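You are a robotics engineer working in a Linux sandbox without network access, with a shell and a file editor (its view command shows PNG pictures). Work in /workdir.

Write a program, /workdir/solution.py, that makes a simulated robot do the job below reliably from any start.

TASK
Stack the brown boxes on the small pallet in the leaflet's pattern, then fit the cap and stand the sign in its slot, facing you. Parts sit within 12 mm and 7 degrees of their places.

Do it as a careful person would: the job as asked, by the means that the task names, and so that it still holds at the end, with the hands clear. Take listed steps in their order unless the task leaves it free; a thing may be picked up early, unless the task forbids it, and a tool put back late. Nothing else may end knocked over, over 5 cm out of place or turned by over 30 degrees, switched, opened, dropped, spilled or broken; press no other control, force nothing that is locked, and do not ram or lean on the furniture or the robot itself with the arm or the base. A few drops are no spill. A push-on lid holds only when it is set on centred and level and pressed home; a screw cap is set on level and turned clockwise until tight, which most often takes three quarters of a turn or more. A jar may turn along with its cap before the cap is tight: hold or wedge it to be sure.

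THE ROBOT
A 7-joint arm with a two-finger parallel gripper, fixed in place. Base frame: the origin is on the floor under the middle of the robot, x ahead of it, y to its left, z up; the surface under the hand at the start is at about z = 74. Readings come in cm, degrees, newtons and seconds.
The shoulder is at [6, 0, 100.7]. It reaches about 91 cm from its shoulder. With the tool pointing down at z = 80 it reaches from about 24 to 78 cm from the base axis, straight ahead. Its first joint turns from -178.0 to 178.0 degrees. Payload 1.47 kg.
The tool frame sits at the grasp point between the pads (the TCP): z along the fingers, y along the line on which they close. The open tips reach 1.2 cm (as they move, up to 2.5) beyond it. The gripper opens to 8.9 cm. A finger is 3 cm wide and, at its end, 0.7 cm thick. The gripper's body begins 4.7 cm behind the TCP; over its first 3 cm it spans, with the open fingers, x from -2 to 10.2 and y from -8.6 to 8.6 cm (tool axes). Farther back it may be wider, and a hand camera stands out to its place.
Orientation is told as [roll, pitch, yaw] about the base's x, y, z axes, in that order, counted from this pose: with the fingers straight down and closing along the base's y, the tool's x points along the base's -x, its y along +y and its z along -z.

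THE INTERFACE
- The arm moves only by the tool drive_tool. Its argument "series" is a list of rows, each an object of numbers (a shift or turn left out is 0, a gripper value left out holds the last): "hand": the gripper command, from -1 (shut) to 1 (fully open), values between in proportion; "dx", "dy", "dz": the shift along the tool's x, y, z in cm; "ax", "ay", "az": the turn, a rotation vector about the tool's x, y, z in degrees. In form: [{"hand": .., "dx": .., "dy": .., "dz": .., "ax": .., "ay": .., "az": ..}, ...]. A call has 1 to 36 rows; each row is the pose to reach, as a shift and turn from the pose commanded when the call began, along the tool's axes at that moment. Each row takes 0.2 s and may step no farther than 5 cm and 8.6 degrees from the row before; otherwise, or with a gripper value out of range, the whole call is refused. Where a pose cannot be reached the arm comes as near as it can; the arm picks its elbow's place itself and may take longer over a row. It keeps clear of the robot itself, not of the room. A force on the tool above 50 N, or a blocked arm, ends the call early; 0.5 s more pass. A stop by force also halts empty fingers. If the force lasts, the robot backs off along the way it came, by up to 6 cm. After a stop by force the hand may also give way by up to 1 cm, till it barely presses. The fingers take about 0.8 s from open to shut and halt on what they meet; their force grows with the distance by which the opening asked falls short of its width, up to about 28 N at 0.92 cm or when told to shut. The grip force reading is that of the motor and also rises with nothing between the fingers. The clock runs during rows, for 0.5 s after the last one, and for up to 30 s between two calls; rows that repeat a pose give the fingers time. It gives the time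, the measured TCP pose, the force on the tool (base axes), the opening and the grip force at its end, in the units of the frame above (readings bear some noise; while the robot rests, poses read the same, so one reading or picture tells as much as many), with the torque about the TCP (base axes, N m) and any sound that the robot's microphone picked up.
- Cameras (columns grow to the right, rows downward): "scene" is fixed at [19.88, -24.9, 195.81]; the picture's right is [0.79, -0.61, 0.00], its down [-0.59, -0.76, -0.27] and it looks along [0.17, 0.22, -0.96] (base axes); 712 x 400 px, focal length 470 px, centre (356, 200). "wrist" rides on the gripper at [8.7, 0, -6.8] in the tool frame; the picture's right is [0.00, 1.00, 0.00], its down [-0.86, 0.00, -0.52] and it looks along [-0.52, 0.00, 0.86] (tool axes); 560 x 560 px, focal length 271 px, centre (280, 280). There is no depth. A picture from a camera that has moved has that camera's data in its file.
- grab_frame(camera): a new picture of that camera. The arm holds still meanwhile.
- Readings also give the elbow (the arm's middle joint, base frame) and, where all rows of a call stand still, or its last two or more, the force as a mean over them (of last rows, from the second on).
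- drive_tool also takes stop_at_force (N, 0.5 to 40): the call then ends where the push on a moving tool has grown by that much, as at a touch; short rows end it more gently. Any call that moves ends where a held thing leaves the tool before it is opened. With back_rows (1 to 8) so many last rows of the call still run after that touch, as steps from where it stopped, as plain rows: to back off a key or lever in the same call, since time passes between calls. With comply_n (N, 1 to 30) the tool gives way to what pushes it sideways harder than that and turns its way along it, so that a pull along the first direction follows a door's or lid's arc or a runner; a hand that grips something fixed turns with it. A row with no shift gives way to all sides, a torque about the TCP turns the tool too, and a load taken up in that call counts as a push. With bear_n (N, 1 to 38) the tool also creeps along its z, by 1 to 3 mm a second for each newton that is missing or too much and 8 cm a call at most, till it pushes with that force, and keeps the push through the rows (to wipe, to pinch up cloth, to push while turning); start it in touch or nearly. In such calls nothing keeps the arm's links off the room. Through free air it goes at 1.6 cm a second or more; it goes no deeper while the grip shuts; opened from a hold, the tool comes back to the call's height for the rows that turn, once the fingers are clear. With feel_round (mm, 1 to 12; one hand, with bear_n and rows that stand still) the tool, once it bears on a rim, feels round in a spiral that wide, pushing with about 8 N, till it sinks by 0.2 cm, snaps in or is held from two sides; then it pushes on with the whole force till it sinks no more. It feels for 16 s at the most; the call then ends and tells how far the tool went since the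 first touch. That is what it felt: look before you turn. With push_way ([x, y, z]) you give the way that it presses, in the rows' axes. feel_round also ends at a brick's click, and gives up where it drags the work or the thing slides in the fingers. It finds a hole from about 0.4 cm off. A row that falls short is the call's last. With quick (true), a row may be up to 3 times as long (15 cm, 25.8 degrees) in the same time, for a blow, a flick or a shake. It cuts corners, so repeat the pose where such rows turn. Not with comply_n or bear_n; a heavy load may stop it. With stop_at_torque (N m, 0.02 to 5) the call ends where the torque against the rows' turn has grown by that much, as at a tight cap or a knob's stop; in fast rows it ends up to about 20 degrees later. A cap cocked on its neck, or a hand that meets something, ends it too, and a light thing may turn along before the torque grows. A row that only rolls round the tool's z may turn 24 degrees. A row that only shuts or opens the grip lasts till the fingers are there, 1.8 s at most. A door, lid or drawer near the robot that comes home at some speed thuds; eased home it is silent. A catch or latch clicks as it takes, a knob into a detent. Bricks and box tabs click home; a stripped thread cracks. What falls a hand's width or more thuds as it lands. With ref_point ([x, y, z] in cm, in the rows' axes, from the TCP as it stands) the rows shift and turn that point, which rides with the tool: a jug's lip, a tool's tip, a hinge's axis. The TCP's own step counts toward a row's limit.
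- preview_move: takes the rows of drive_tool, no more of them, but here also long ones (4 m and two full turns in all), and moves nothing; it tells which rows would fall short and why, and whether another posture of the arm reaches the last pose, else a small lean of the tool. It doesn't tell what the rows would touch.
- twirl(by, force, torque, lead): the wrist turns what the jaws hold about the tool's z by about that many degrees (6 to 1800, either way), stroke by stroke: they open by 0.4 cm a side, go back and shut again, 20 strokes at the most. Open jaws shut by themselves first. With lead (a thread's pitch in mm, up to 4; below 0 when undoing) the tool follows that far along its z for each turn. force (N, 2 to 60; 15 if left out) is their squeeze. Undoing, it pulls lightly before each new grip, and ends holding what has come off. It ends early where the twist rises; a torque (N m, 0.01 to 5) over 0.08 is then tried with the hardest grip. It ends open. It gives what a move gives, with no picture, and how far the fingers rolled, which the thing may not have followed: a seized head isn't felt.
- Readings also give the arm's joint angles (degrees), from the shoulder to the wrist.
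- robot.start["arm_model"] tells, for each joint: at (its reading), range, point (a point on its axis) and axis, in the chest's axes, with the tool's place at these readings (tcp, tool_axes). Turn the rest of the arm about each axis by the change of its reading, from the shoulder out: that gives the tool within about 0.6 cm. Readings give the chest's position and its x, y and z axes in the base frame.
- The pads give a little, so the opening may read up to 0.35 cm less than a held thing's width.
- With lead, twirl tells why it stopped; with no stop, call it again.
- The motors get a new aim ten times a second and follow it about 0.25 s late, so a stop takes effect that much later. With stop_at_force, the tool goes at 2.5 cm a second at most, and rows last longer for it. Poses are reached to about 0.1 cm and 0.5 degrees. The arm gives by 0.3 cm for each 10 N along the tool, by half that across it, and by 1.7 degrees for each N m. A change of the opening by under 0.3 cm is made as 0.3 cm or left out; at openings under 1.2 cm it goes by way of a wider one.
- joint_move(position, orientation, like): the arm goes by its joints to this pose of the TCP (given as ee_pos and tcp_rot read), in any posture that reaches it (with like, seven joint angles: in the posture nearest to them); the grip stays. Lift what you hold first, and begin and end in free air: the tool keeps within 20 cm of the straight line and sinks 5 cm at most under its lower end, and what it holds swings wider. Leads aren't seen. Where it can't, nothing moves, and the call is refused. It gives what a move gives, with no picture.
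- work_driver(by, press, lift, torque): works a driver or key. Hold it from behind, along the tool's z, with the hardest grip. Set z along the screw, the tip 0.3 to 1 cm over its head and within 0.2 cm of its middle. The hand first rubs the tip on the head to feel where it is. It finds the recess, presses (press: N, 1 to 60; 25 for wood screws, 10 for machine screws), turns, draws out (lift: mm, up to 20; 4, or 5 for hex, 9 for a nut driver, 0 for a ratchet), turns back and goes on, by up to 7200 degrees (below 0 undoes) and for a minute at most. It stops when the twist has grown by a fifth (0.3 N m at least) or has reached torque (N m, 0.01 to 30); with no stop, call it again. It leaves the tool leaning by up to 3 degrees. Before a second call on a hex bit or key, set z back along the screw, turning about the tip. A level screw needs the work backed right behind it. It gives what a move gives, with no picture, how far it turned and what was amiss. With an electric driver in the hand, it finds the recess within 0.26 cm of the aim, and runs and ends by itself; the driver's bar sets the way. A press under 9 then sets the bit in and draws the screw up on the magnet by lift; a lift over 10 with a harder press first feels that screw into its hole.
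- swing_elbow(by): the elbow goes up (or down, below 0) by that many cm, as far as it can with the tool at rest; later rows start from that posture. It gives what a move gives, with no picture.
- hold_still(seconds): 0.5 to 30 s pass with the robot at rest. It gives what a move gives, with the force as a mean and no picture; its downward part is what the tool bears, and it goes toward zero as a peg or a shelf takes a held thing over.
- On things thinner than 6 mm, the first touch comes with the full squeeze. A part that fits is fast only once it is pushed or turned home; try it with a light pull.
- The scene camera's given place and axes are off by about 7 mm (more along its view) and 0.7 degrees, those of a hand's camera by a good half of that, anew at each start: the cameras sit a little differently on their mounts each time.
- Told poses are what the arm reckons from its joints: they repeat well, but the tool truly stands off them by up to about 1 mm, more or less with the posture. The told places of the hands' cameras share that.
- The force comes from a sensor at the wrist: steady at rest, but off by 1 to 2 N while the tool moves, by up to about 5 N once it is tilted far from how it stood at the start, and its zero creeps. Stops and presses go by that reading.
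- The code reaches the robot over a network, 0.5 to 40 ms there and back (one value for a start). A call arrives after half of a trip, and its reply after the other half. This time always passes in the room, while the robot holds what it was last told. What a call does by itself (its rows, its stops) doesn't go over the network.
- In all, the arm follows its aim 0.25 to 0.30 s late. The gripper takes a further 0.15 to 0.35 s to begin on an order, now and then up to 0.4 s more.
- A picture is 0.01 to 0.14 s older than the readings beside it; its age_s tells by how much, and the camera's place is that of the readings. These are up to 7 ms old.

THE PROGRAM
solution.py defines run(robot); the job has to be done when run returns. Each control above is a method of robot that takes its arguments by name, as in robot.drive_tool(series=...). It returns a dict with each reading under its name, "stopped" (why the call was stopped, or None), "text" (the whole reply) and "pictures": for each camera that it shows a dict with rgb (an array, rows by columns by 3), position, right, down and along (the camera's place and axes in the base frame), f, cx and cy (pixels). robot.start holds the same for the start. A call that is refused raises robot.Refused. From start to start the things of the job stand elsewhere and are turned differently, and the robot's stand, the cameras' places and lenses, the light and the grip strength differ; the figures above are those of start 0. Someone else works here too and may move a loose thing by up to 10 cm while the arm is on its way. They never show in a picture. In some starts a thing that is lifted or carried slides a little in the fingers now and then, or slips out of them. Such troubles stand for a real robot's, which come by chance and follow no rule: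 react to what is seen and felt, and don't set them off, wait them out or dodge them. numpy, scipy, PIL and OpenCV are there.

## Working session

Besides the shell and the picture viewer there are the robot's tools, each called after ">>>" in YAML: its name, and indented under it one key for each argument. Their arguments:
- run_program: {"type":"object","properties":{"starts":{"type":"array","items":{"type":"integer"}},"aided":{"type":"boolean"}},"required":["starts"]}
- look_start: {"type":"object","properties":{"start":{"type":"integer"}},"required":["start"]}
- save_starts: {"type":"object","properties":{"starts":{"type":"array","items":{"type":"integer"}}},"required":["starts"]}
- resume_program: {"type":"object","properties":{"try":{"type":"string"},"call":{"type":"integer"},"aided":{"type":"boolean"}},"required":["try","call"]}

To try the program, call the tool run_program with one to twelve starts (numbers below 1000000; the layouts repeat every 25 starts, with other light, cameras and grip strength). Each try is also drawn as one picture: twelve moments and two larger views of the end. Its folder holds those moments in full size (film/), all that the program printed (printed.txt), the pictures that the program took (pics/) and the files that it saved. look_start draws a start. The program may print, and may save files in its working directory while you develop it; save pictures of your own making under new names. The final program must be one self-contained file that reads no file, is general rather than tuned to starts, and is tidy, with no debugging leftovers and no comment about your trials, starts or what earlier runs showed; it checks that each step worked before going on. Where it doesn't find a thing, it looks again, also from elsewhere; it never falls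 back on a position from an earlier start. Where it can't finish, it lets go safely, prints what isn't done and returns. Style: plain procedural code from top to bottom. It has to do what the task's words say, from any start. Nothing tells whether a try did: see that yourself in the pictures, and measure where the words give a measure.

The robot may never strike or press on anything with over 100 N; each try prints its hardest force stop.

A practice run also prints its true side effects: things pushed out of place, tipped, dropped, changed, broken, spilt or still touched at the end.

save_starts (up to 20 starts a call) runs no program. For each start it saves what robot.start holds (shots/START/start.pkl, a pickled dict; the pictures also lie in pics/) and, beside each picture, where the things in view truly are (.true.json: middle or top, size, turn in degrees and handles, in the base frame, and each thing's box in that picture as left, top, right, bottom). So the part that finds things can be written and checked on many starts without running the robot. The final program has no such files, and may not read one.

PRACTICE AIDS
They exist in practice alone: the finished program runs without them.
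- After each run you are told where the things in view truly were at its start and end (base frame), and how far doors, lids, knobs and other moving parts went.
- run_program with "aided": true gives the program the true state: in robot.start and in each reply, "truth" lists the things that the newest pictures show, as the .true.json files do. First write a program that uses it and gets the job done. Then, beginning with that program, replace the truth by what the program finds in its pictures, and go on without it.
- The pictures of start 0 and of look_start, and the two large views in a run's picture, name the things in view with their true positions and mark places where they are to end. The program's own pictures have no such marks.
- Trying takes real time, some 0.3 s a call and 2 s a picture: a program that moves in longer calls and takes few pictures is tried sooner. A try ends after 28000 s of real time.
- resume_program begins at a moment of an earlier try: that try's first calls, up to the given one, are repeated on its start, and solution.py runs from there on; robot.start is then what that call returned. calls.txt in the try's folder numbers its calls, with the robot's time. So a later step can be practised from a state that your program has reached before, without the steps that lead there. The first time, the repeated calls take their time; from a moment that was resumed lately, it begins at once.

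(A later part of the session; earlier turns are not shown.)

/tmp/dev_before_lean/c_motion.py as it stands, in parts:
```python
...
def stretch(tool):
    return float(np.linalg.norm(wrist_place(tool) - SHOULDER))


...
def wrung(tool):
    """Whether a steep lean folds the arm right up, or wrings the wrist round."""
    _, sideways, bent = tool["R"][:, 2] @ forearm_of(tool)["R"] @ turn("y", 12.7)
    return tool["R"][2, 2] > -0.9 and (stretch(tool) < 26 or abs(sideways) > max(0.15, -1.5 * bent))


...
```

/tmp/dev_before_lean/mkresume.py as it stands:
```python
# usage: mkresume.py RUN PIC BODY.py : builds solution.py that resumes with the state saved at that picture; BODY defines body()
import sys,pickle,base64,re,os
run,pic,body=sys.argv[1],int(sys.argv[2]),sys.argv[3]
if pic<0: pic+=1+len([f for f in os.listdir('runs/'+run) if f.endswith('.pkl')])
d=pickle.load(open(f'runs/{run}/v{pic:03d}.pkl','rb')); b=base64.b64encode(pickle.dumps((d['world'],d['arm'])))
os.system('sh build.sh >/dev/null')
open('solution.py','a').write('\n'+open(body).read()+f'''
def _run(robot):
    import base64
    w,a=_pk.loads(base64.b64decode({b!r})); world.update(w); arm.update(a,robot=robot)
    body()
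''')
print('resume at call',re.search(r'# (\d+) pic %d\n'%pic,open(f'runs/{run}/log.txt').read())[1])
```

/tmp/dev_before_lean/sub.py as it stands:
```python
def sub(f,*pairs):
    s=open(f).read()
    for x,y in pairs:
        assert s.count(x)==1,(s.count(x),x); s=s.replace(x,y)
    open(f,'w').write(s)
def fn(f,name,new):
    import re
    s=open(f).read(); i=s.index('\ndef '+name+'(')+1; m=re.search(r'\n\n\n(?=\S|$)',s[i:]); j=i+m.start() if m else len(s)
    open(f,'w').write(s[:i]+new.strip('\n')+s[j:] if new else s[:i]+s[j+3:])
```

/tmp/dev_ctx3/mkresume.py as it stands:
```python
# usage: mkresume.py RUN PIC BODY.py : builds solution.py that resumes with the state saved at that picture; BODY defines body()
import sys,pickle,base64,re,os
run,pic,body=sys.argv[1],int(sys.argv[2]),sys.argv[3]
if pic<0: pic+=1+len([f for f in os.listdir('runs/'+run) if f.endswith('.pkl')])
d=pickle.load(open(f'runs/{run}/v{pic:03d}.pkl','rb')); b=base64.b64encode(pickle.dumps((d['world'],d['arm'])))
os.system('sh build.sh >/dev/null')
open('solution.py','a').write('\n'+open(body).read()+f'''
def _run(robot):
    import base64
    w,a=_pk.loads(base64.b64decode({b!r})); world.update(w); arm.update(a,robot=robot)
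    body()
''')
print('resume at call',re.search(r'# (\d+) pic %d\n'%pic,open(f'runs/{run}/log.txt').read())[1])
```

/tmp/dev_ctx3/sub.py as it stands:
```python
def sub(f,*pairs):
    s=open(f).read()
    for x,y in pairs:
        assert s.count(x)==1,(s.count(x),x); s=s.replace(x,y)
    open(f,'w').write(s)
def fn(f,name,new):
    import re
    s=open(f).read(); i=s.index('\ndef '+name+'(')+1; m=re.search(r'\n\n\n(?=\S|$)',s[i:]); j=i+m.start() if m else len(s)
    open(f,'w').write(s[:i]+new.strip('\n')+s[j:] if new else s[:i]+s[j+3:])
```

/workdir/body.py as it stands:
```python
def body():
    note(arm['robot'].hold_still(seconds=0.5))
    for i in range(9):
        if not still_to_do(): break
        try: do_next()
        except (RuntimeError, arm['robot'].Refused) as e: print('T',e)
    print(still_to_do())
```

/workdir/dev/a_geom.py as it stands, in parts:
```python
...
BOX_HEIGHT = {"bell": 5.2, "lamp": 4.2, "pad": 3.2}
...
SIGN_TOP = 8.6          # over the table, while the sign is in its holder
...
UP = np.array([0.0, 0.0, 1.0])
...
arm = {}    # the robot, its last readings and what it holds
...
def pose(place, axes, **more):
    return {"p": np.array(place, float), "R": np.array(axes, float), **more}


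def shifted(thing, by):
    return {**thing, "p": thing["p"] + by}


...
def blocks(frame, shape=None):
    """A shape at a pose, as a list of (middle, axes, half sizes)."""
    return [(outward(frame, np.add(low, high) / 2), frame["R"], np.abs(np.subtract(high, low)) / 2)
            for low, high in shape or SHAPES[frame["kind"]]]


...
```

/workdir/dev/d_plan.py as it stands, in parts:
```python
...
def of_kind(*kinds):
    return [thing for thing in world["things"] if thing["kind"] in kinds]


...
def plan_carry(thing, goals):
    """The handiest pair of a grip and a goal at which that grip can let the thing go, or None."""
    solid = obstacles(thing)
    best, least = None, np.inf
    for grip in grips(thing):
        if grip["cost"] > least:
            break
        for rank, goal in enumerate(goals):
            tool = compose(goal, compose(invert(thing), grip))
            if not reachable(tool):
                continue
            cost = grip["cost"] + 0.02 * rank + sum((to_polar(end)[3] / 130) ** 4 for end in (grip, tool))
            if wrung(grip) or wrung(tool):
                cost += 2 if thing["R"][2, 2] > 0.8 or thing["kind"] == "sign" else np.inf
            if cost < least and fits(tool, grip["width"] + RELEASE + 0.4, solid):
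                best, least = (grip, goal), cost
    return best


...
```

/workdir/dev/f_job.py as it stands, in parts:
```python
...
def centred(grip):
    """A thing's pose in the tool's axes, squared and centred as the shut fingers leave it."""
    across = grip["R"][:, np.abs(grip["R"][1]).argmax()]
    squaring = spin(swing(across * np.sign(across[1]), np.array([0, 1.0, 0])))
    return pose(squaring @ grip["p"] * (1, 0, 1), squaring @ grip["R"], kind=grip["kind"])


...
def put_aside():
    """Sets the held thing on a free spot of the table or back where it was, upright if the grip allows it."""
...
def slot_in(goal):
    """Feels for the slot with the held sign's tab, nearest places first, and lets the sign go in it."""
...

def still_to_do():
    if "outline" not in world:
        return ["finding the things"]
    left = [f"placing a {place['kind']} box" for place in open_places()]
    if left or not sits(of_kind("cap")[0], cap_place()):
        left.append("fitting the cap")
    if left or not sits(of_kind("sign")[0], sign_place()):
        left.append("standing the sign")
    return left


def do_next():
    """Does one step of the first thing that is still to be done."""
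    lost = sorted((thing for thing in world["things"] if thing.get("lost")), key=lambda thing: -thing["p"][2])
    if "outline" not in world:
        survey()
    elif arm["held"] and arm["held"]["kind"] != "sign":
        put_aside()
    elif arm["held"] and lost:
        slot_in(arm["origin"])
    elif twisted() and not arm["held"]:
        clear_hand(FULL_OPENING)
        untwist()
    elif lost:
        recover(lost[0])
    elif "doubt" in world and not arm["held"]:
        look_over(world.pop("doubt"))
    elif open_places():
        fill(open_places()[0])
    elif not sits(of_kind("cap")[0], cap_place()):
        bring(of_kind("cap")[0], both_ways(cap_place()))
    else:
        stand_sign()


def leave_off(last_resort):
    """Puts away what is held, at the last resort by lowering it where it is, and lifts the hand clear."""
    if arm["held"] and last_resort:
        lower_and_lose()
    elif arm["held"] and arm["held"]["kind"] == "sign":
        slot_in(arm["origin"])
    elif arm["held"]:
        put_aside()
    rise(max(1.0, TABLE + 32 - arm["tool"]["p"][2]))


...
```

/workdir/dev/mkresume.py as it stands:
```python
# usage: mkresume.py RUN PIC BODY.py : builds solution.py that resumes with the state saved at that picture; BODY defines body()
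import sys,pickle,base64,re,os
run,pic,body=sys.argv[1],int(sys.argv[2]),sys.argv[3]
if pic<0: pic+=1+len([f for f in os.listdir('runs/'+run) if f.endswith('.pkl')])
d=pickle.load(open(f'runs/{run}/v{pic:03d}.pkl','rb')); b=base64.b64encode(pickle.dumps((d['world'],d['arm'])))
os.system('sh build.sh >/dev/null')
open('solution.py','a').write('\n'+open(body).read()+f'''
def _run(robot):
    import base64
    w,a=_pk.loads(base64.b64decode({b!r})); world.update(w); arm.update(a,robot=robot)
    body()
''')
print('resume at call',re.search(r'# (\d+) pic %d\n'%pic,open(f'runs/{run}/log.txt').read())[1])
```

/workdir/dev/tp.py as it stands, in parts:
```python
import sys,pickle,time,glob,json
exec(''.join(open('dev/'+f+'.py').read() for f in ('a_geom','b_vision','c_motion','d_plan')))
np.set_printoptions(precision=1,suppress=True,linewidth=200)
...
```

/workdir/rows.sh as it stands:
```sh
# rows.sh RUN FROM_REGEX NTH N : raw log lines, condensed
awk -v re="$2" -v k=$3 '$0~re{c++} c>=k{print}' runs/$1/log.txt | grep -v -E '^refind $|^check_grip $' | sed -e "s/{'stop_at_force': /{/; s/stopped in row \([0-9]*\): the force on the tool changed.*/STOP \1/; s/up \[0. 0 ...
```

View /workdir/pics/m.png

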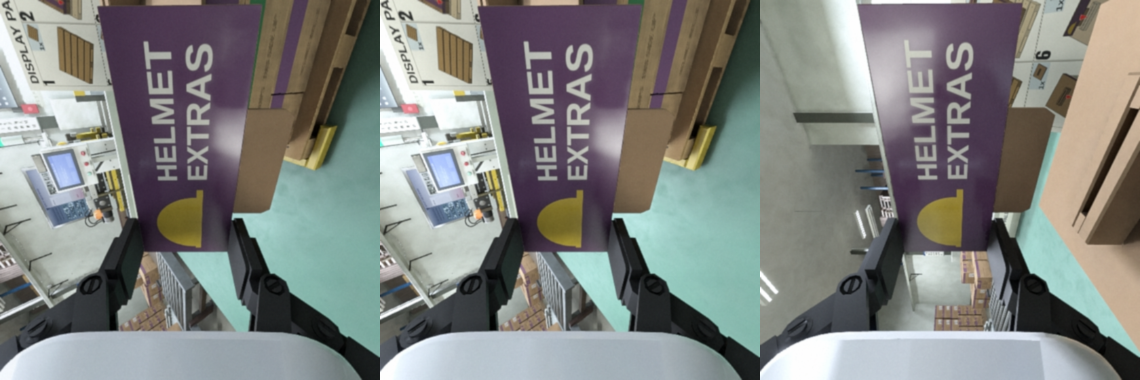

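```bash
cd /workdir && cat > e.py <<'E'
exec(open('dev/sub.py').read())
A,B,C,D,L,F=['dev/'+n+'.py' for n in ('a_geom','b_vision','c_motion','d_plan','e_look','f_job')]
sub(D,('''            if wrung(grip) or wrung(tool):
                cost += 2 if thing["R"][2, 2] > 0.8 or thing["kind"] == "sign" else np.inf''','''            if wrung(grip) or wrung(tool):
                tumbled_box = thing["kind"] in BOX_HEIGHT and thing["R"][2, 2] < 0.8
                cost += np.inf if tumbled_box else max(2, 30 - stretch(grip), 30 - stretch(tool))'''))
sub(F,('''    return pose(squaring @ grip["p"] * (1, 0, 1), squaring @ grip["R"], kind=grip["kind"])
''','''    squared = pose(squaring @ grip["p"], squaring @ grip["R"], kind=grip["kind"])
    return shifted(squared, blocks(squared)[0][0] * (0, -1, 0))


def holding_sign_by_faces():
    return arm["held"] is not None and arm["held"]["kind"] == "sign" and arm["held_opening"] < 1
'''),
('''    elif arm["held"] and arm["held"]["kind"] != "sign":
        put_aside()
    elif arm["held"] and lost:
        slot_in(arm["origin"])
''','''    elif arm["held"] and (lost or not holding_sign_by_faces()):
        put_away()
'''),
('''    elif arm["held"] and arm["held"]["kind"] == "sign":
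        slot_in(arm["origin"])
    elif arm["held"]:
        put_aside()
''','''    elif arm["held"]:
        put_away()
'''),
('''def still_to_do():''','''def put_away():
    if holding_sign_by_faces():
        slot_in(shifted(of_kind("holder")[0], SIGN_TOP * UP))
    else:
        put_aside()


def still_to_do():'''))
E
python3 e.py; python3 dev/mkresume.py 021_start13 130 body.py
```

```text
resume at call 446
```

>>> resume_program:
  try: "021_start13"
  call: 446
  aided: true

```text
start 13: the program ran to its end; ended at 1158 s after 106 calls; force stops 0; side effects: none; picture: runs/023_start13/film.png
truly, at the start (base frame, cm): bell box middle [45.3, 22.6, 76.6], turned -161.0 degrees; bell box middle [67.2, 42.7, 76.6], turned 180.0 degrees; bell box middle [41.3, -19.5, 76.6], turned 9.0 degrees; bell box middle [46.7, 57.8, 76.6], turned 159.0 degrees; lamp box middle [38.2, 6.4, 76.1], turned -79.0 degrees; lamp box middle [41.9, 40.3, 76.1], turned 4.0 degrees; lamp box middle [41.1, -10.4, 76.1], turned -13.0 degrees; lamp box middle [44.6, -44.1, 76.1], turned -91.0 degrees; pad box middle [40.7, 31.1, 75.6], turned -2.0 degrees; pad box middle [70.3, 30.4, 75.6], turned 131.0 degrees; pad box middle [60.6, 54.4, 75.6], turned 67.0 degrees; pad box middle [38.9, -31.2, 75.6], turned -4.0 degrees; pallet cap middle [62.9, -20.8, 76.3], turned -82.0 degrees; header sign middle [59.0, -35.5, 78.5], turned 0.0 degrees; small pallet middle [55.0, 5.0, 75.5], turned -90.0 degrees
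truly, at the end (base frame, cm): bell box middle [52.6, 10.6, 79.6], turned -180.0 degrees; bell box middle [49.5, 2.5, 79.6], turned 90.0 degrees; bell box middle [60.7, 7.7, 79.6], turned -90.0 degrees; lamp box middle [49.5, 7.6, 84.3], turned 90.0 degrees; lamp box middle [52.5, -0.6, 84.3], turned 0.0 degrees; lamp box middle [57.7, 10.6, 84.3], turned 0.0 degrees; pad box middle [52.5, 10.5, 88.0], turned 1.0 degrees; pad box middle [60.5, 7.6, 88.0], turned -89.0 degrees; pallet cap middle [55.2, 2.0, 90.6], turned 95.0 degrees; header sign middle [49.3, 17.7, 75.9], turned -173.0 degrees; small pallet middle [55.0, 5.0, 75.5], turned -90.0 degrees
T the sign slipped out of the fingers
['standing the sign']
calls 106 pics 30 cpu 38
```

```bash
cd /workdir && sh rows.sh 023_start13 '^set_down sign' 1 44 | grep -v ' pic ' | cut -c1-150
```

```text
set_down sign14 [48.66 13.52 80.9 ] 0.1 up [-0. 0.56 0.83] s 0.97 e 0.98
 # 23 36 [69.0, -18.33, 98.43] [-0.6, 12.1, 147.7] F [0.3, 0.1, -0.1] w 5.8 [-9 28 -9 81 2 60 16] el 124 stopped in row 6: the held thing left the too
TROUBLE the sign slipped out of the fingers
search sign14 [ 66.48 -13.18 96.22] 147.8 up [-0.01 1. 0.01] s 0.99 e 0.99
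 # 24 1 [69.0, -18.33, 98.41] [-0.6, 12.1, 147.7] F [0.5, 0.0, -0.3] w 8.87 [-9 28 -9 81 2 60 16] el 124 
 # 25 19 [64.98, -20.21, 103.78] [0.0, -12.0, 77.6] F [0.4, 0.5, -0.1] w 8.87 [-15 36 -15 57 20 92 75] el 122 
 # 27 20 [61.3, -12.06, 104.22] [0.1, 14.9, 167.8] F [0.3, 0.4, -0.2] w 8.87 [ -7 5 -6 103 1 57 0] el 129 
 # 29 10 [51.0, -9.87, 99.46] [0.0, 40.0, 167.8] F [0.6, 0.5, -0.2] w 8.87 [ -9 -23 -4 154 -5 10 4] el 130 
 # 31 25 [68.03, -6.17, 103.79] [0.3, -11.9, -102.2] F [0.2, 0.3, 0.0] w 8.87 [ 0 34 -2 58 -11 90 -79] el 122 
search -> sign14 [ 67.57 -14.03 74.13] 158.8 up [-0. 1. 0.01] s 0.98 e 0.99 ERR [-0.01 0.15 -0.1 ] -0 tilt 90
pick_up sign14 [ 67.57 -14.03 74.13] 158.8 up [-0. 1. 0.01] s 0.98 e 0.99 grip [-4.77 2.16 -3. ] [ -5.29 -0.67 -12.15 0. ] open 8.0
 # 33 1 [68.03, -6.17, 103.79] [0.3, -11.9, -102.2] F [0.2, 0.3, 0.0] w 7.99 [ 0 34 -2 58 -11 90 -79] el 122 
 # 34 24 [75.26, -7.41, 88.21] [-0.3, 11.9, 158.6] F [0.1, 0.3, -0.1] w 7.99 [ 3 42 -12 76 6 52 13] el 119 
 # 36 12 [66.69, -29.8, 86.2] [-0.5, 12.1, 158.8] F [0.7, 0.5, -0.3] w 7.99 [-18 38 -12 85 12 46 -12] el 121 
refind -> True sign14 [ 67.59 -14.02 74.13] 158.7 up [-0. 1. 0.01] s 1.00 e 1.00 moved [0.01 0.01 0. ] miss 0.03 ERR [ 0. 0.16 -0.1 ] -0 tilt 90
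 # 38 8 [70.93, -18.64, 83.31] [-0.5, 12.1, 158.7] F [0.8, 0.3, 0.1] w 7.99 [ -6 40 -13 86 11 42 -1] el 120 
 # 39 16 {4.0} [71.0, -18.63, 76.28] [-0.5, 12.1, 158.8] F [0.3, 0.4, -0.3] w 7.99 [ -7 48 -11 87 13 35 -2] el 117 
 # 40 1 [71.03, -18.65, 76.37] [-0.4, 12.2, 158.8] F [0.3, -0.6, 1.9] w 5.99 [ -7 47 -11 87 13 35 -2] el 117 
 # 41 5 [71.0, -18.62, 79.3] [-0.5, 12.1, 158.8] F [0.5, 0.2, -0.5] w 5.99 [ -6 44 -12 87 12 38 -2] el 118 
set_down sign14 [48.66 13.52 80.9 ] 0.1 up [-0. 0.56 0.83] s 0.98 e 0.99
 # 42 36 [55.11, 11.56, 104.46] [-27.8, -25.2, -62.2] F [1.0, 0.3, 0.1] w 5.99 [ 21 29 7 68 -28 112 -87] el 124 
 # 43 19 [43.92, 19.11, 90.85] [-57.0, 6.6, -10.3] F [0.8, 0.3, 0.1] w 5.99 [ 28 35 19 89 -34 111 -120] el 122 
check_grip -> [-0.46 0. 0.29] [0. 0.04 0. ] ERR [ 0.25 -0.13 -0.07] 3 tilt 34
 # 45 4 [43.52, 19.47, 84.28] [-56.5, 6.7, -9.8] F [0.8, 0.4, 0.0] w 5.99 [ 30 40 18 92 -34 104 -116] el 120 
 # 46 9 {4.0} [43.51, 19.39, 80.39] [-56.4, 6.7, -9.8] F [0.9, 0.6, -0.1] w 5.99 [ 30 44 17 92 -35 100 -114] el 118 
 # 47 2 {6} [43.48, 17.3, 80.26] [-56.5, 6.7, -9.8] F [0.7, 1.0, -0.2] w 5.99 [ 28 42 17 96 -36 98 -114] el 119 
 # 48 12 {4.0} [43.57, 17.42, 79.65] [-56.5, 6.5, -9.9] F [0.6, 0.7, -0.2] w 5.99 [ 28 43 17 96 -36 98 -114] el 119 STOP 7
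 # 49 1 [43.57, 17.41, 79.65] [-56.6, 6.5, -9.9] F [0.6, 0.6, -0.1] w 7.16 [ 28 43 17 96 -36 98 -114] el 119 
 # 50 4 [43.59, 17.42, 89.64] [-56.5, 6.5, -9.9] F [0.3, 0.9, -0.1] w 7.16 [ 28 32 18 95 -34 107 -120] el 123 
refind -> False sign14 [48.66 13.52 80.9 ] 0.1 up [-0. 0.56 0.83] s 1.00 e 1.00 moved [0. 0. 0.] miss 0.00 ERR [ 0.16 -1.98 1.6 ] -7 tilt 68
search sign14 [48.66 13.52 80.9 ] 0.1 up [-0. 0.56 0.83] s 1.00 e 1.00
 # 52 1 [43.6, 17.43, 89.64] [-56.5, 6.5, -9.9] F [0.4, 1.0, 0.1] w 8.87 [ 28 32 18 95 -34 107 -120] el 123 
 # 53 35 [48.92, 10.46, 103.77] [7.8, -12.0, -174.9] F [0.7, 0.8, -0.4] w 8.87 [18 4 -2 99 -5 90 11] el 130 
 # 54 17 [50.95, 6.66, 103.72] [0.2, -11.9, 107.6] F [0.1, 0.9, -0.3] w 8.87 [ 11 -3 -8 108 11 78 72] el 130 
 # 56 21 [43.67, 11.97, 104.25] [-0.1, 14.7, -162.6] F [0.5, 0.4, 0.0] w 8.87 [ 25 -28 -6 135 -4 58 3] el 129 
```

```bash
cd /workdir && ls && ls /tmp/dev_before_lean 2>/dev/null; cat build.sh; wc -l dev/[a-f]_*.py
```

```text
body.py
build.sh
dev
drop.sh
e.py
lg.sh
mont.py
o.txt
pics
rows.sh
runs
shots
solution.py
start0
survey.py
survey.txt
t.py
a_geom.py
b_vision.py
bench.py
c_motion.py
cols.pkl
d_plan.py
dims.py
drawl.py
e_look.py
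f_job.py
lib0.py
mkresume.py
stats.py
sub.py
tl.py
tp.py
tsurvey.py
ttumble.py
tv.py
z_drop.py
z_log.py
cd /workdir; cat dev/a_geom.py dev/b_vision.py dev/c_motion.py dev/d_plan.py dev/e_look.py dev/f_job.py > solution.py
[ "$1" = final ] || cat dev/z_log.py >> solution.py
python3 -c "import solution" && wc -l solution.py
  207 dev/a_geom.py
  497 dev/b_vision.py
  240 dev/c_motion.py
  201 dev/d_plan.py
  127 dev/e_look.py
  327 dev/f_job.py
 1599 total
```

```bash
cd /workdir && cat dev/f_job.py
```

```text
# ---------------------------------------------------------------- handling

def confirm(thing, views):
    before = dict(thing)
    if not refind(thing, views) or miss(thing, before) > 0.7:
        raise RuntimeError(f"the {thing['kind']} is not where it was")


def approach(thing, tool):
    """Looks at a thing from over a pose planned for it; gives that pose as it now should be."""
    relative = compose(invert(thing), tool)
    above = shifted(tool, HOVER * UP)
    confirm(thing, look_beside(above, 12) if thing["kind"] == "sign" else [look_from(above)])
    return drawn_in(compose(thing, relative))


def pick_up(thing, grip):
    clear_hand(grip["opening"])
    tool = approach(thing, grip)
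    travel(shifted(tool, 7 * grip["up"]))
    touched = not move(tool, 0.5, stop_at_force=TOUCH)
    if thing["kind"] != "sign":
        confirm(thing, [look()])
    if touched and arm["tool"]["p"][2] - tool["p"][2] > max(0.4, grip["depth"] - 2.0):
        thing.update({"lost": True, "more room": min(1.0, thing.get("more room", 0) + 0.5)})
        raise RuntimeError(f"the fingers met something beside the {thing['kind']}")
    by_edges = thing["kind"] == "sign" and grip["width"] > 1
    set_opening(grip["width"] - LIGHT_SQUEEZE if by_edges else 0)
    if abs(arm["opening"] + 0.1 - grip["width"]) > min(0.45, 0.55 * grip["width"]):
        set_opening(grip["opening"])
        thing["lost"] = True
        raise RuntimeError(f"the fingers did not get hold of the {thing['kind']}")
    arm.update(held=thing, grip=centred(compose(invert(arm["tool"]), thing)), held_opening=arm["opening"],
               origin=dict(thing))
    # A thing that slides in a grip off its middle swings down, and needs that much more room under it.
    arm["sag"] = min(7.0, 0.7 + 3.5 * span(outward(tool, (0, 0, 1)), thing["p"]))
    thing.update({"carried": thing.get("carried", 0) + 1, "more room": 0})
    off_its_prop = -4 * grip["up"] * (1, 1, 0) if thing["kind"] == "sign" and not by_edges else 0
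    move(drawn_in(shifted(arm["tool"], 3 * UP + off_its_prop)), 0.8)


def centred(grip):
    """A thing's pose in the tool's axes, squared and centred as the shut fingers leave it."""
    across = grip["R"][:, np.abs(grip["R"][1]).argmax()]
    squaring = spin(swing(across * np.sign(across[1]), np.array([0, 1.0, 0])))
    squared = pose(squaring @ grip["p"], squaring @ grip["R"], kind=grip["kind"])
    return shifted(squared, blocks(squared)[0][0] * (0, -1, 0))


def holding_sign_by_faces():
    return arm["held"] is not None and arm["held"]["kind"] == "sign" and arm["held_opening"] < 1


def tool_for(goal):
    return compose(goal, invert(arm["grip"]))


def check_grip():
    """Measures how the held thing sits in the fingers, since it may have slid."""
    view, held = look(), arm["held"]
    x, y, z = view["tool"]["R"].T
    freedom = [np.r_[x, 0, 0, 0], np.r_[0.1 * y, 0, 0, 0], np.r_[z, 0, 0, 0], np.r_[0, 0, 0, z], np.r_[0, 0, 0, 10 * y]]
    guesses = [nudged(held, np.r_[along * x - down * UP, pitch * y])
               for pitch, along, down in product((0, 15, -15), (0, 0.8, -0.8, 1.8, -1.8), (0, 0.8))]
    seen = (best_of(guesses[:6], [view], others(held), 0.8, freedom=freedom, reaches=(0.5, 0.25, 0.12))
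            or best_of(guesses, [view], others(held), 0.5, freedom=freedom, reaches=(0.9, 0.5, 0.25, 0.12)))
    if seen and angle_between(seen["R"][:, 0], held["R"][:, 0]) < 2.5:
        seen = fit({**seen, "R": held["R"]}, [view], others(held), freedom[:-1], (0.25, 0.12))
    if seen:
        arm["grip"] = centred(compose(invert(view["tool"]), seen))


def set_down(goal):
    """Lowers the held thing to its goal, clear of its neighbours till the last moment, and lets it go as it bears."""
    thing = arm["held"]
    aside = goal.get("aside", np.zeros(3))
    lift = BOX_HEIGHT.get(thing["kind"], CAP_HEIGHT) + 2.0
    travel(tool_for(shifted(goal, aside + (lift + arm["sag"]) * UP)))
    for _ in range(2):
        check_grip()
        tool = tool_for(goal)
        if room_for(tool, arm["opening"] + RELEASE, obstacles(thing)) < -0.2:
            raise RuntimeError(f"the {thing['kind']} has slid too far in the fingers")
        move(shifted(tool, aside + lift * UP))
        if move(shifted(tool, aside + 0.5 * UP), 0.5, stop_at_force=TOUCH):
            settle(shifted(tool, 0.4 * UP), 0.1)
            if not move(shifted(tool, -1.2 * UP), 0.15, stop_at_force=TOUCH):
                if thing["p"][2] < goal["p"][2] + 0.4 and span(thing["p"], goal["p"]) < 0.5:
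                    break
        move(shifted(tool, aside + (lift + 1.0) * UP), 1.5)
    else:
        world["doubt"] = goal["p"]
        raise RuntimeError(f"the {thing['kind']} did not come to rest at its place")
    let_go(goal)
    refind(thing, [look()])


def let_go(goal):
    arm["held"].update(p=goal["p"], R=goal["R"])
    arm["held"] = None
    set_opening(arm["opening"] + RELEASE)
    rise(HOVER)


def lower_and_lose():
    """Lowers the held thing just as it hangs, and lets it go where it bears."""
    held = arm["held"]
    move(shifted(arm["tool"], (TABLE - arm["tool"]["p"][2]) * UP), 0.3, stop_at_force=TOUCH)
    let_go(held)
    held["lost"] = True


def put_aside():
    """Sets the held thing on a free spot of the table or back where it was, upright if the grip allows it."""
    held = arm["held"]
    spots = free_spots(held, UPRIGHT) + [arm["origin"]]
    for spot in spots:
        if span(spot["p"], held["p"]) > 5 and fits(tool_for(spot), arm["opening"] + RELEASE, obstacles(held)):
            return set_down(spot)
    spot = max(spots, key=lambda spot: spot.get("room", 0) + 2 * on_table(spot, -4))
    travel(from_polar(np.r_[to_polar(spot)[:2], to_polar(arm["tool"])[2:]]))
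    return lower_and_lose()


def drag(thing):
    """Draws a thing over the table with the shut finger tips, toward where it can be gripped."""
    plan = plan_drag(thing, 1.2) or plan_drag(thing, 0.5)
    if not plan:
        raise RuntimeError(f"there is no way to get at the {thing['kind']}")
    clear_hand(FULL_OPENING)
    tool, shifts = approach(thing, plan[0]), plan[1][:6]
    set_opening(0)
    move(shifted(tool, 1.2 * UP), 0.5, stop_at_force=TOUCH)
    if move(shifted(tool, -0.8 * UP), 0.15, stop_at_force=3):
        thing["lost"] = True
        raise RuntimeError(f"the finger tips did not meet the {thing['kind']}")
    start = arm["tool"]
    stations = [start] + [shifted(start, shift) for shift in shifts]
    path = [row for a, b in zip(stations, stations[1:]) for row in line(a, b, 0.45)]
    follow(path + path[-1:], bear_n=4, push_way=(start["R"].T @ -UP).tolist())
    thing["p"] = thing["p"] + (arm["tool"]["p"] - start["p"]) * (1, 1, 0)
    rise(HOVER)
    set_opening(FULL_OPENING)
    refind(thing, [look()])


def bring(thing, goals, waiting=()):
    """Takes a thing to one of its goals or, where no grip does that, a step nearer to being able to."""
    waiting = (*waiting, thing["name"])
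    for cover in covers(thing):
        if cover["name"] not in waiting:
            return bring(cover, [], waiting)
    plan = any(grips(thing)) and (plan_carry(thing, goals) or plan_halfway(thing))
    if plan:
        pick_up(thing, plan[0])
        return set_down(plan[1])
    for box in loose_boxes():
        near = clearance(blocks(box), blocks(thing) + way_in(thing)) < 1.5
        if box["name"] not in waiting and near and any(grips(box)):
            return bring(box, [], waiting)
    return drag(thing)


def recover(thing):
    """Finds a lost thing or, where it may be hidden, takes away what lies over its place."""
    if any(cover["kind"] == "cap" for cover in covers(thing)) or not search(thing):
        if not covers(thing):
            raise RuntimeError(f"the {thing['kind']} was not found")
        bring(covers(thing)[0], [])


# ---------------------------------------------------------------- the job

def sits(thing, place):
    """Whether a thing is at a place; a box that has been handled again is let off more lightly."""
    allowed = min(0.25 + 0.2 * thing.get("carried", 0), 0.85) if thing["kind"] in BOX_HEIGHT else 0.85
    return thing["kind"] == place["kind"] and not thing.get("lost") and miss(thing, place) < allowed


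def open_places():
    return [place for place in stack_places() if not any(sits(box, place) for box in of_kind(place["kind"]))]


def loose_boxes():
    places = stack_places()
    return [box for box in of_kind(*BOX_HEIGHT) if not any(sits(box, place) for place in places)]


def fill(place):
    """One step toward a box at its place in the stack."""
    loose = loose_boxes()
    urgent = [box for box in loose if lies_over(box, place) or hemmed_in(box, place)]
    farthest_first = sorted(loose, key=lambda box: -span(box["p"], SHOULDER))
    choice = [box for box in urgent + farthest_first if box["kind"] == place["kind"]]
    chosen = next((box for box in choice if plan_carry(box, both_ways(place))), choice[0])
    in_the_way = [box for box in urgent if box is not chosen]
    if in_the_way:
        bring(in_the_way[0], [])
    else:
        bring(chosen, both_ways(place))
    if not any(other["kind"] == place["kind"] for other in open_places()):
        world["doubt"] = np.r_[of_kind("pallet")[0]["p"][:2], place["p"][2]]


def cap_place():
    """The cap's place, centred on the top layer as it stands."""
    pallet = of_kind("pallet")[0]
    points = inward(pallet, corners(all_blocks(of_kind(LAYERS[-1][0]))))
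    middle = (points.min(axis=0) + points.max(axis=0))[:2] / 2
    return compose(pallet, pose(np.r_[middle, sum(BOX_HEIGHT.values()) + CAP_PLATE], np.eye(3), kind="cap"))


def sign_place():
    return compose(of_kind("cap")[0], pose((0, 0, SIGN_HEIGHT + 0.05), np.eye(3), kind="sign"))


def slot_in(goal):
    """Feels for the slot with the held sign's tab, nearest places first, and lets the sign go in it."""
    tool = tool_for(goal)
    # The sign may have slid in the fingers, so the height of the rim is first felt beside the slot.
    aim = shifted(tool, 0.7 * goal["R"][:, 1])
    travel(shifted(aim, (RIDGE_HEIGHT + 3.5) * UP))
    if move(shifted(aim, 0.8 * UP), 0.15, stop_at_force=TOUCH):
        raise RuntimeError("the sign did not meet the rim of the slot")
    rim = arm["tool"]["p"][2] - tool["p"][2]
    for along, across in sorted(product(range(-3, 4), range(-2, 3)), key=lambda step: np.hypot(1.4 * step[0], step[1])):
        move(shifted(aim, (rim + 0.6) * UP), 0.5)
        aim = shifted(tool, goal["R"] @ (0.4 * along, 0.12 * across, 0))
        settle(shifted(aim, (rim + 0.6) * UP), 0.04)
        move(shifted(aim, -0.6 * UP), 0.12, stop_at_force=TOUCH + 1)
        height = arm["tool"]["p"][2] - tool["p"][2]
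        if height < rim - 1.1:
            let_go(goal)
            return
        rim = max(rim, height)
    raise RuntimeError("the sign did not go into its slot")


def stand_sign():
    sign, cap = of_kind("sign")[0], of_kind("cap")[0]
    # The side that faces away from the pallet in the holder comes to face the robot.
    place = min(both_ways(sign_place()), key=lambda way: angle_between(turn("z", 45) @ way["R"][:, 0], sign["R"][:, 0]))
    in_cap = compose(invert(cap), place)
    if not arm["held"]:
        plan = plan_carry(sign, [place]) or plan_carry(sign, both_ways(place))
        if not plan:
            bring(sign, leaning_spots(sign, both_ways(place)))
            return
        pick_up(sign, plan[0])
        in_cap = compose(invert(cap), plan[1])
    tool = tool_for(compose(cap, in_cap))
    confirm(cap, look_beside(shifted(tool, (RIDGE_HEIGHT + 3.5) * UP), 3))
    slot_in(compose(cap, in_cap))
    refind(sign, look_beside(shifted(tool, HOVER * UP), 12))


def put_away():
    if holding_sign_by_faces():
        slot_in(shifted(of_kind("holder")[0], SIGN_TOP * UP))
    else:
        put_aside()


def still_to_do():
    if "outline" not in world:
        return ["finding the things"]
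    left = [f"placing a {place['kind']} box" for place in open_places()]
    if left or not sits(of_kind("cap")[0], cap_place()):
        left.append("fitting the cap")
    if left or not sits(of_kind("sign")[0], sign_place()):
        left.append("standing the sign")
    return left


def do_next():
    """Does one step of the first thing that is still to be done."""
    lost = sorted((thing for thing in world["things"] if thing.get("lost")), key=lambda thing: -thing["p"][2])
    if "outline" not in world:
        survey()
    elif arm["held"] and (lost or not holding_sign_by_faces()):
        put_away()
    elif twisted() and not arm["held"]:
        clear_hand(FULL_OPENING)
        untwist()
    elif lost:
        recover(lost[0])
    elif "doubt" in world and not arm["held"]:
        look_over(world.pop("doubt"))
    elif open_places():
        fill(open_places()[0])
    elif not sits(of_kind("cap")[0], cap_place()):
        bring(of_kind("cap")[0], both_ways(cap_place()))
    else:
        stand_sign()


def leave_off(last_resort):
    """Puts away what is held, at the last resort by lowering it where it is, and lifts the hand clear."""
    if arm["held"] and last_resort:
        lower_and_lose()
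    elif arm["held"]:
        put_away()
    rise(max(1.0, TABLE + 32 - arm["tool"]["p"][2]))


def run(robot):
    arm.clear()
    world.clear()
    arm.update(robot=robot, offset=np.zeros(3), held=None)
    world.update(mount=dict(TOLD_MOUNT), things=[])
    note(robot.start)
    troubles = []
    for _ in range(MOST_STEPS):
        if not still_to_do() or (len(troubles) >= 5 and len(set(troubles[-5:])) == 1):
            break
        try:
            do_next()
        except (RuntimeError, robot.Refused) as trouble:
            print(f"Trouble: {trouble}")
            troubles.append((str(trouble), len(still_to_do())))
    for last_resort in (False, False, True):
        try:
            leave_off(last_resort)
            break
        except (RuntimeError, robot.Refused) as trouble:
            print(f"Trouble: {trouble}")
    print("Not done: " + ", ".join(still_to_do()) if still_to_do() else "Done.")
```

```bash
cd /workdir && cat dev/d_plan.py
```

```text
# ---------------------------------------------------------------- planning

def of_kind(*kinds):
    return [thing for thing in world["things"] if thing["kind"] in kinds]


def both_ways(goal):
    return [goal, {**goal, "R": goal["R"] @ turn("z", 180)}]


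def miss(thing, goal):
    """How far the worst corner of a thing is from its place, whichever way round it stands."""
    points = corners(blocks(thing))
    return min(np.linalg.norm(outward(way, inward(thing, points)) - points, axis=1).max() for way in both_ways(goal))


def stack_places():
    """The boxes' places, in an order in which only the last of a layer has a neighbour beside the fingers."""
    pallet = of_kind("pallet")[0]
    places, floor = [], 0.0
    for kind, side in LAYERS:
        for quarter in range(4):
            axes = pallet["R"] @ turn("z", 90 * side * (quarter + 1))
            middle = (side * (2.5 + BOX_GAP / 2), -5.5 - BOX_GAP / 2, floor + BOX_HEIGHT[kind] / 2)
            places.append(pose(pallet["p"] + axes @ middle, axes, kind=kind, aside=axes @ (0.5 * side, -0.5, 0)))
        floor += BOX_HEIGHT[kind]
    return places


def handle_of(thing):
    """The block that a thing is held by, and which of its axes is nearest to upright."""
    middle, axes, half = blocks(thing)[1 if thing["kind"] == "cap" else 0]
    return middle, axes, half, int(np.abs(axes[2]).argmax())


def fits(tool, opening, solid):
    return reachable(tool) and room_for(tool, opening, solid) > 0


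def grips(thing, extra=()):
    """The tool poses that can take a thing by two upright faces, the handiest first."""
    middle, axes, half, upright = handle_of(thing)
    up = axes[:, upright] * np.sign(axes[2, upright])
    solid = [(*block[:2], block[2] + thing.get("more room", 0)) for block in all_blocks(others(thing))]
    solid += table_blocks() + all_blocks([thing, *extra])
    tilts, offsets = (0, 12, -12, 24, -24, 35, -35, 45, -45, 55), (0, 1, -1, 1.9, -1.9, 3.4, -3.4, 4.95, -4.95)
    choices = [(abs(tilt - 1) / 10 + min(abs(offset) * 0.7, 3), tilt, offset) for tilt in tilts for offset in offsets]
    narrow = [axis for axis in range(3) if axis != upright and half[axis] < 3.1]
    for (cost, tilt, offset), across, way in product(sorted(choices), narrow, (1, -1)):
        along, width, slant = 3 - across - upright, 2 * half[across], np.sin(np.radians(tilt))
        ahead = way * axes[:, along]
        tool_axes = np.column_stack([ahead, np.cross(ahead, up), -up]) @ turn("y", tilt)
        for depth, spare in ((3.6, 2.0), (2.5, 2.0), (2.2, 1.2)) if abs(offset) < 0.77 * half[along] else ():
            depth = min(depth + abs(slant), max(2 * half[upright] - 0.55, 0.4)) - 1.55 * abs(slant)
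            tips = middle + (half[upright] - depth) * up + (offset + 1.2 * slant) * ahead
            tool = pose(tips - tip_length(width) * tool_axes[:, 2], tool_axes)
            if fits(tool, width + spare, solid):
                yield dict(tool, up=up, width=width, depth=depth, opening=width + spare, cost=cost - spare)
                break


def plan_carry(thing, goals):
    """The handiest pair of a grip and a goal at which that grip can let the thing go, or None."""
    solid = obstacles(thing)
    best, least = None, np.inf
    for grip in grips(thing):
        if grip["cost"] > least:
            break
        for rank, goal in enumerate(goals):
            tool = compose(goal, compose(invert(thing), grip))
            if not reachable(tool):
                continue
            cost = grip["cost"] + 0.02 * rank + sum((to_polar(end)[3] / 130) ** 4 for end in (grip, tool))
            if wrung(grip) or wrung(tool):
                tumbled_box = thing["kind"] in BOX_HEIGHT and thing["R"][2, 2] < 0.8
                cost += np.inf if tumbled_box else max(2, 30 - stretch(grip), 30 - stretch(tool))
            if cost < least and fits(tool, grip["width"] + RELEASE + 0.4, solid):
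                best, least = (grip, goal), cost
    return best


def on_table(thing, overhang=0.0):
    points = corners(blocks(thing))[:, :2].tolist()
    return all(cv2.pointPolygonTest(world["outline"], point, True) > -overhang for point in points)


def way_in(thing):
    """The room that a far thing needs to be drawn straight into reach."""
    back = (SHOULDER - thing["p"]) * (1, 1, 0)
    return all_blocks(shifted(thing, by * unit(back)) for by in np.arange(3, np.linalg.norm(back) - 67, 3))


def poses_at(place, kind, stances):
    """The ways in which a thing can rest on the table at a place."""
    spots = [pose(place, turn("z", bearing(place - SHOULDER) + yaw) @ spin(stance), kind=kind)
             for yaw in range(0, 360, 45) for stance in stances]
    return [shifted(spot, (TABLE - corners(blocks(spot))[:, 2].min()) * UP) for spot in spots]


def free_spots(thing, stances):
    """Poses on the table with room all round and away from the pallet, the roomy and near ones first."""
    solid = all_blocks(others(thing)) + blocks(of_kind("pallet")[0], [((-14, -14, -3), (14, 14, 20))])
    solid += [block for other in others(thing) if other["kind"] in BOX_HEIGHT for block in way_in(other)]
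    spots = [spot for radius in range(34, 68, 3) for azimuth in np.arange(-100, 101, 170 / radius)
             for spot in poses_at(SHOULDER + turn("z", azimuth) @ (radius, 0, 0), thing["kind"], stances)]
    spots = [{**spot, "room": clearance(blocks(spot), solid)} for spot in spots if on_table(spot)]
    return sorted((spot for spot in spots if spot["room"] > 1.7),
                  key=lambda spot: (spot["room"] < 3, span(spot["p"], thing["p"])))


def turning_spots(box, stances, next_stances):
    """Free spots, other than its present one, from which a box can be turned on into one of the next stances."""
    spots, goals = (some[::len(some) // 150 | 1] for some in (free_spots(box, stances), free_spots(box, next_stances)))
    return list(islice((spot for spot in spots if miss(spot, box) > 1.5 and plan_carry({**box, **spot}, goals)), 20))


def plan_halfway(thing):
    """A carry that leaves a thing upright on a free spot or, if it has tumbled, a step nearer to that."""
    plan = plan_carry(thing, free_spots(thing, UPRIGHT))
    if plan or thing["kind"] not in BOX_HEIGHT or thing["R"][2, 2] > 0.8:
        return plan
    return (plan_carry(thing, turning_spots(thing, ON_END, UPRIGHT))
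            or plan_carry(thing, free_spots(thing, ON_END))
            or plan_carry(thing, turning_spots(thing, LYING, ON_END)))


def leaning_spots(sign, goals):
    """Where the sign can lean on the stack with an end out past a corner, to be carried on from there to a goal."""
    pallet, wall = of_kind("pallet")[0], 8.0 + BOX_GAP / 2
    height = SIGN_HEIGHT * np.cos(np.radians(SIGN_LEAN)) + 0.1 - PALLET_HEIGHT
    spots = []
    for quarter, end in product(range(4), (1, -1)):
        side = pose(pallet["p"], pallet["R"] @ turn("z", 90 * quarter))
        spot = pose((end * (wall - 1.8), -wall - 0.35, height), turn("x", -SIGN_LEAN), aside=-2 * side["R"][:, 1])
        spots += both_ways(compose(side, {**sign, **spot}))
    return [spot for spot in spots if plan_carry(spot, goals)]


def pressing_poses(thing):
    """Poses in which the shut finger tips bear on a thing's top, each with the point that they touch."""
    middle, axes, half, upright = handle_of(thing)
    narrow, long = sorted((half[axis] * axes[:, axis] for axis in range(3) if axis != upright), key=np.linalg.norm)
    for roll, tilt in ((0, 30), (0, 45), (20, 45), (20, 52), (35, 52), (35, 58), (0, 5), (90, 25), (50, 25)):
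        for side in {roll, -roll}:
            tool_axes = hand_axes(bearing(middle - SHOULDER) + side, tilt)
            for along, across in product((0, 0.25, -0.25), (0, 0.55, -0.55)):
                point = middle + half[upright] * UP + along * long + across * narrow
                yield pose(point - tool_axes @ (-1.3, 0, tip_length(0)), tool_axes), point


def easy_to_grip(thing):
    farther = shifted(thing, 1.5 * unit((thing["p"] - SHOULDER) * (1, 1, 0)))
    return all(next(grips(there), {"cost": np.inf})["cost"] < 1.5 for there in (farther, thing))


def plan_drag(thing, room):
    """A pressing pose and the shortest chain of shifts to where the thing is easy to grip, or None."""
    solid = all_blocks(others(thing))
    room = min(room, clearance(blocks(thing), solid) - 0.05)
    _, axes, half = blocks(thing)[0]
    steps = [(1, 0), (-1, 0), (0, 1), (0, -1), (1, 1), (1, -1), (-1, 1), (-1, -1)]
    grid = 1.5 * of_kind("pallet")[0]["R"][:, :2]
    easy = {(0, 0): False}
    for tool, point in pressing_poses(thing):
        # A step must leave the line of the load inside the thing's foot, or it would tip.
        lever = TABLE_FRICTION * (point[2] - TABLE)
        loads = [0.8 * (point - thing["p"]) * (1, 1, 0) + lever * unit(grid @ step) for step in steps]
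        safe = [step for step, load in zip(steps, loads) if (np.abs(load @ axes) < half - 0.4).all()]
        ways = {(0, 0): []}
        queue = [(0, 0)] if fits(tool, 0, solid) else []
        for cell in queue:
            if cell not in easy:
                easy[cell] = easy_to_grip(shifted(thing, grid @ cell))
            if easy[cell]:
                return tool, ways[cell]
            for new in [(cell[0] + x, cell[1] + y) for x, y in safe]:
                if new not in ways and len(ways[cell]) < 20:
                    ways[new] = ways[cell] + [grid @ new]
                    moved, hand = shifted(thing, grid @ new), shifted(tool, grid @ new)
                    if on_table(moved, 1.5) and clearance(blocks(moved), solid) > room and fits(hand, 0, solid):
                        queue.append(new)
    return None


def lies_over(thing, place):
    """Whether a thing is in the way of something that is lifted from a place or lowered to it."""
    return any(clearance(blocks(thing), blocks(shifted(place, height * UP))) < -0.7 for height in range(1, 16, 2))


def covers(thing):
    """The boxes and the cap, as far as they are known to lie over a thing, the highest first."""
    higher = [other for other in others(thing) if other["p"][2] > thing["p"][2] + 0.5]
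    over = [other for other in higher if other["kind"] in ("cap", *BOX_HEIGHT) and lies_over(other, thing)]
    return sorted(over, key=lambda other: -other["p"][2])


def hemmed_in(box, place):
    """Whether filling a place would leave no room to grip a box that can be gripped now."""
    return span(box["p"], place["p"]) < 22 and not any(grips(box, [place])) and any(grips(box))
```

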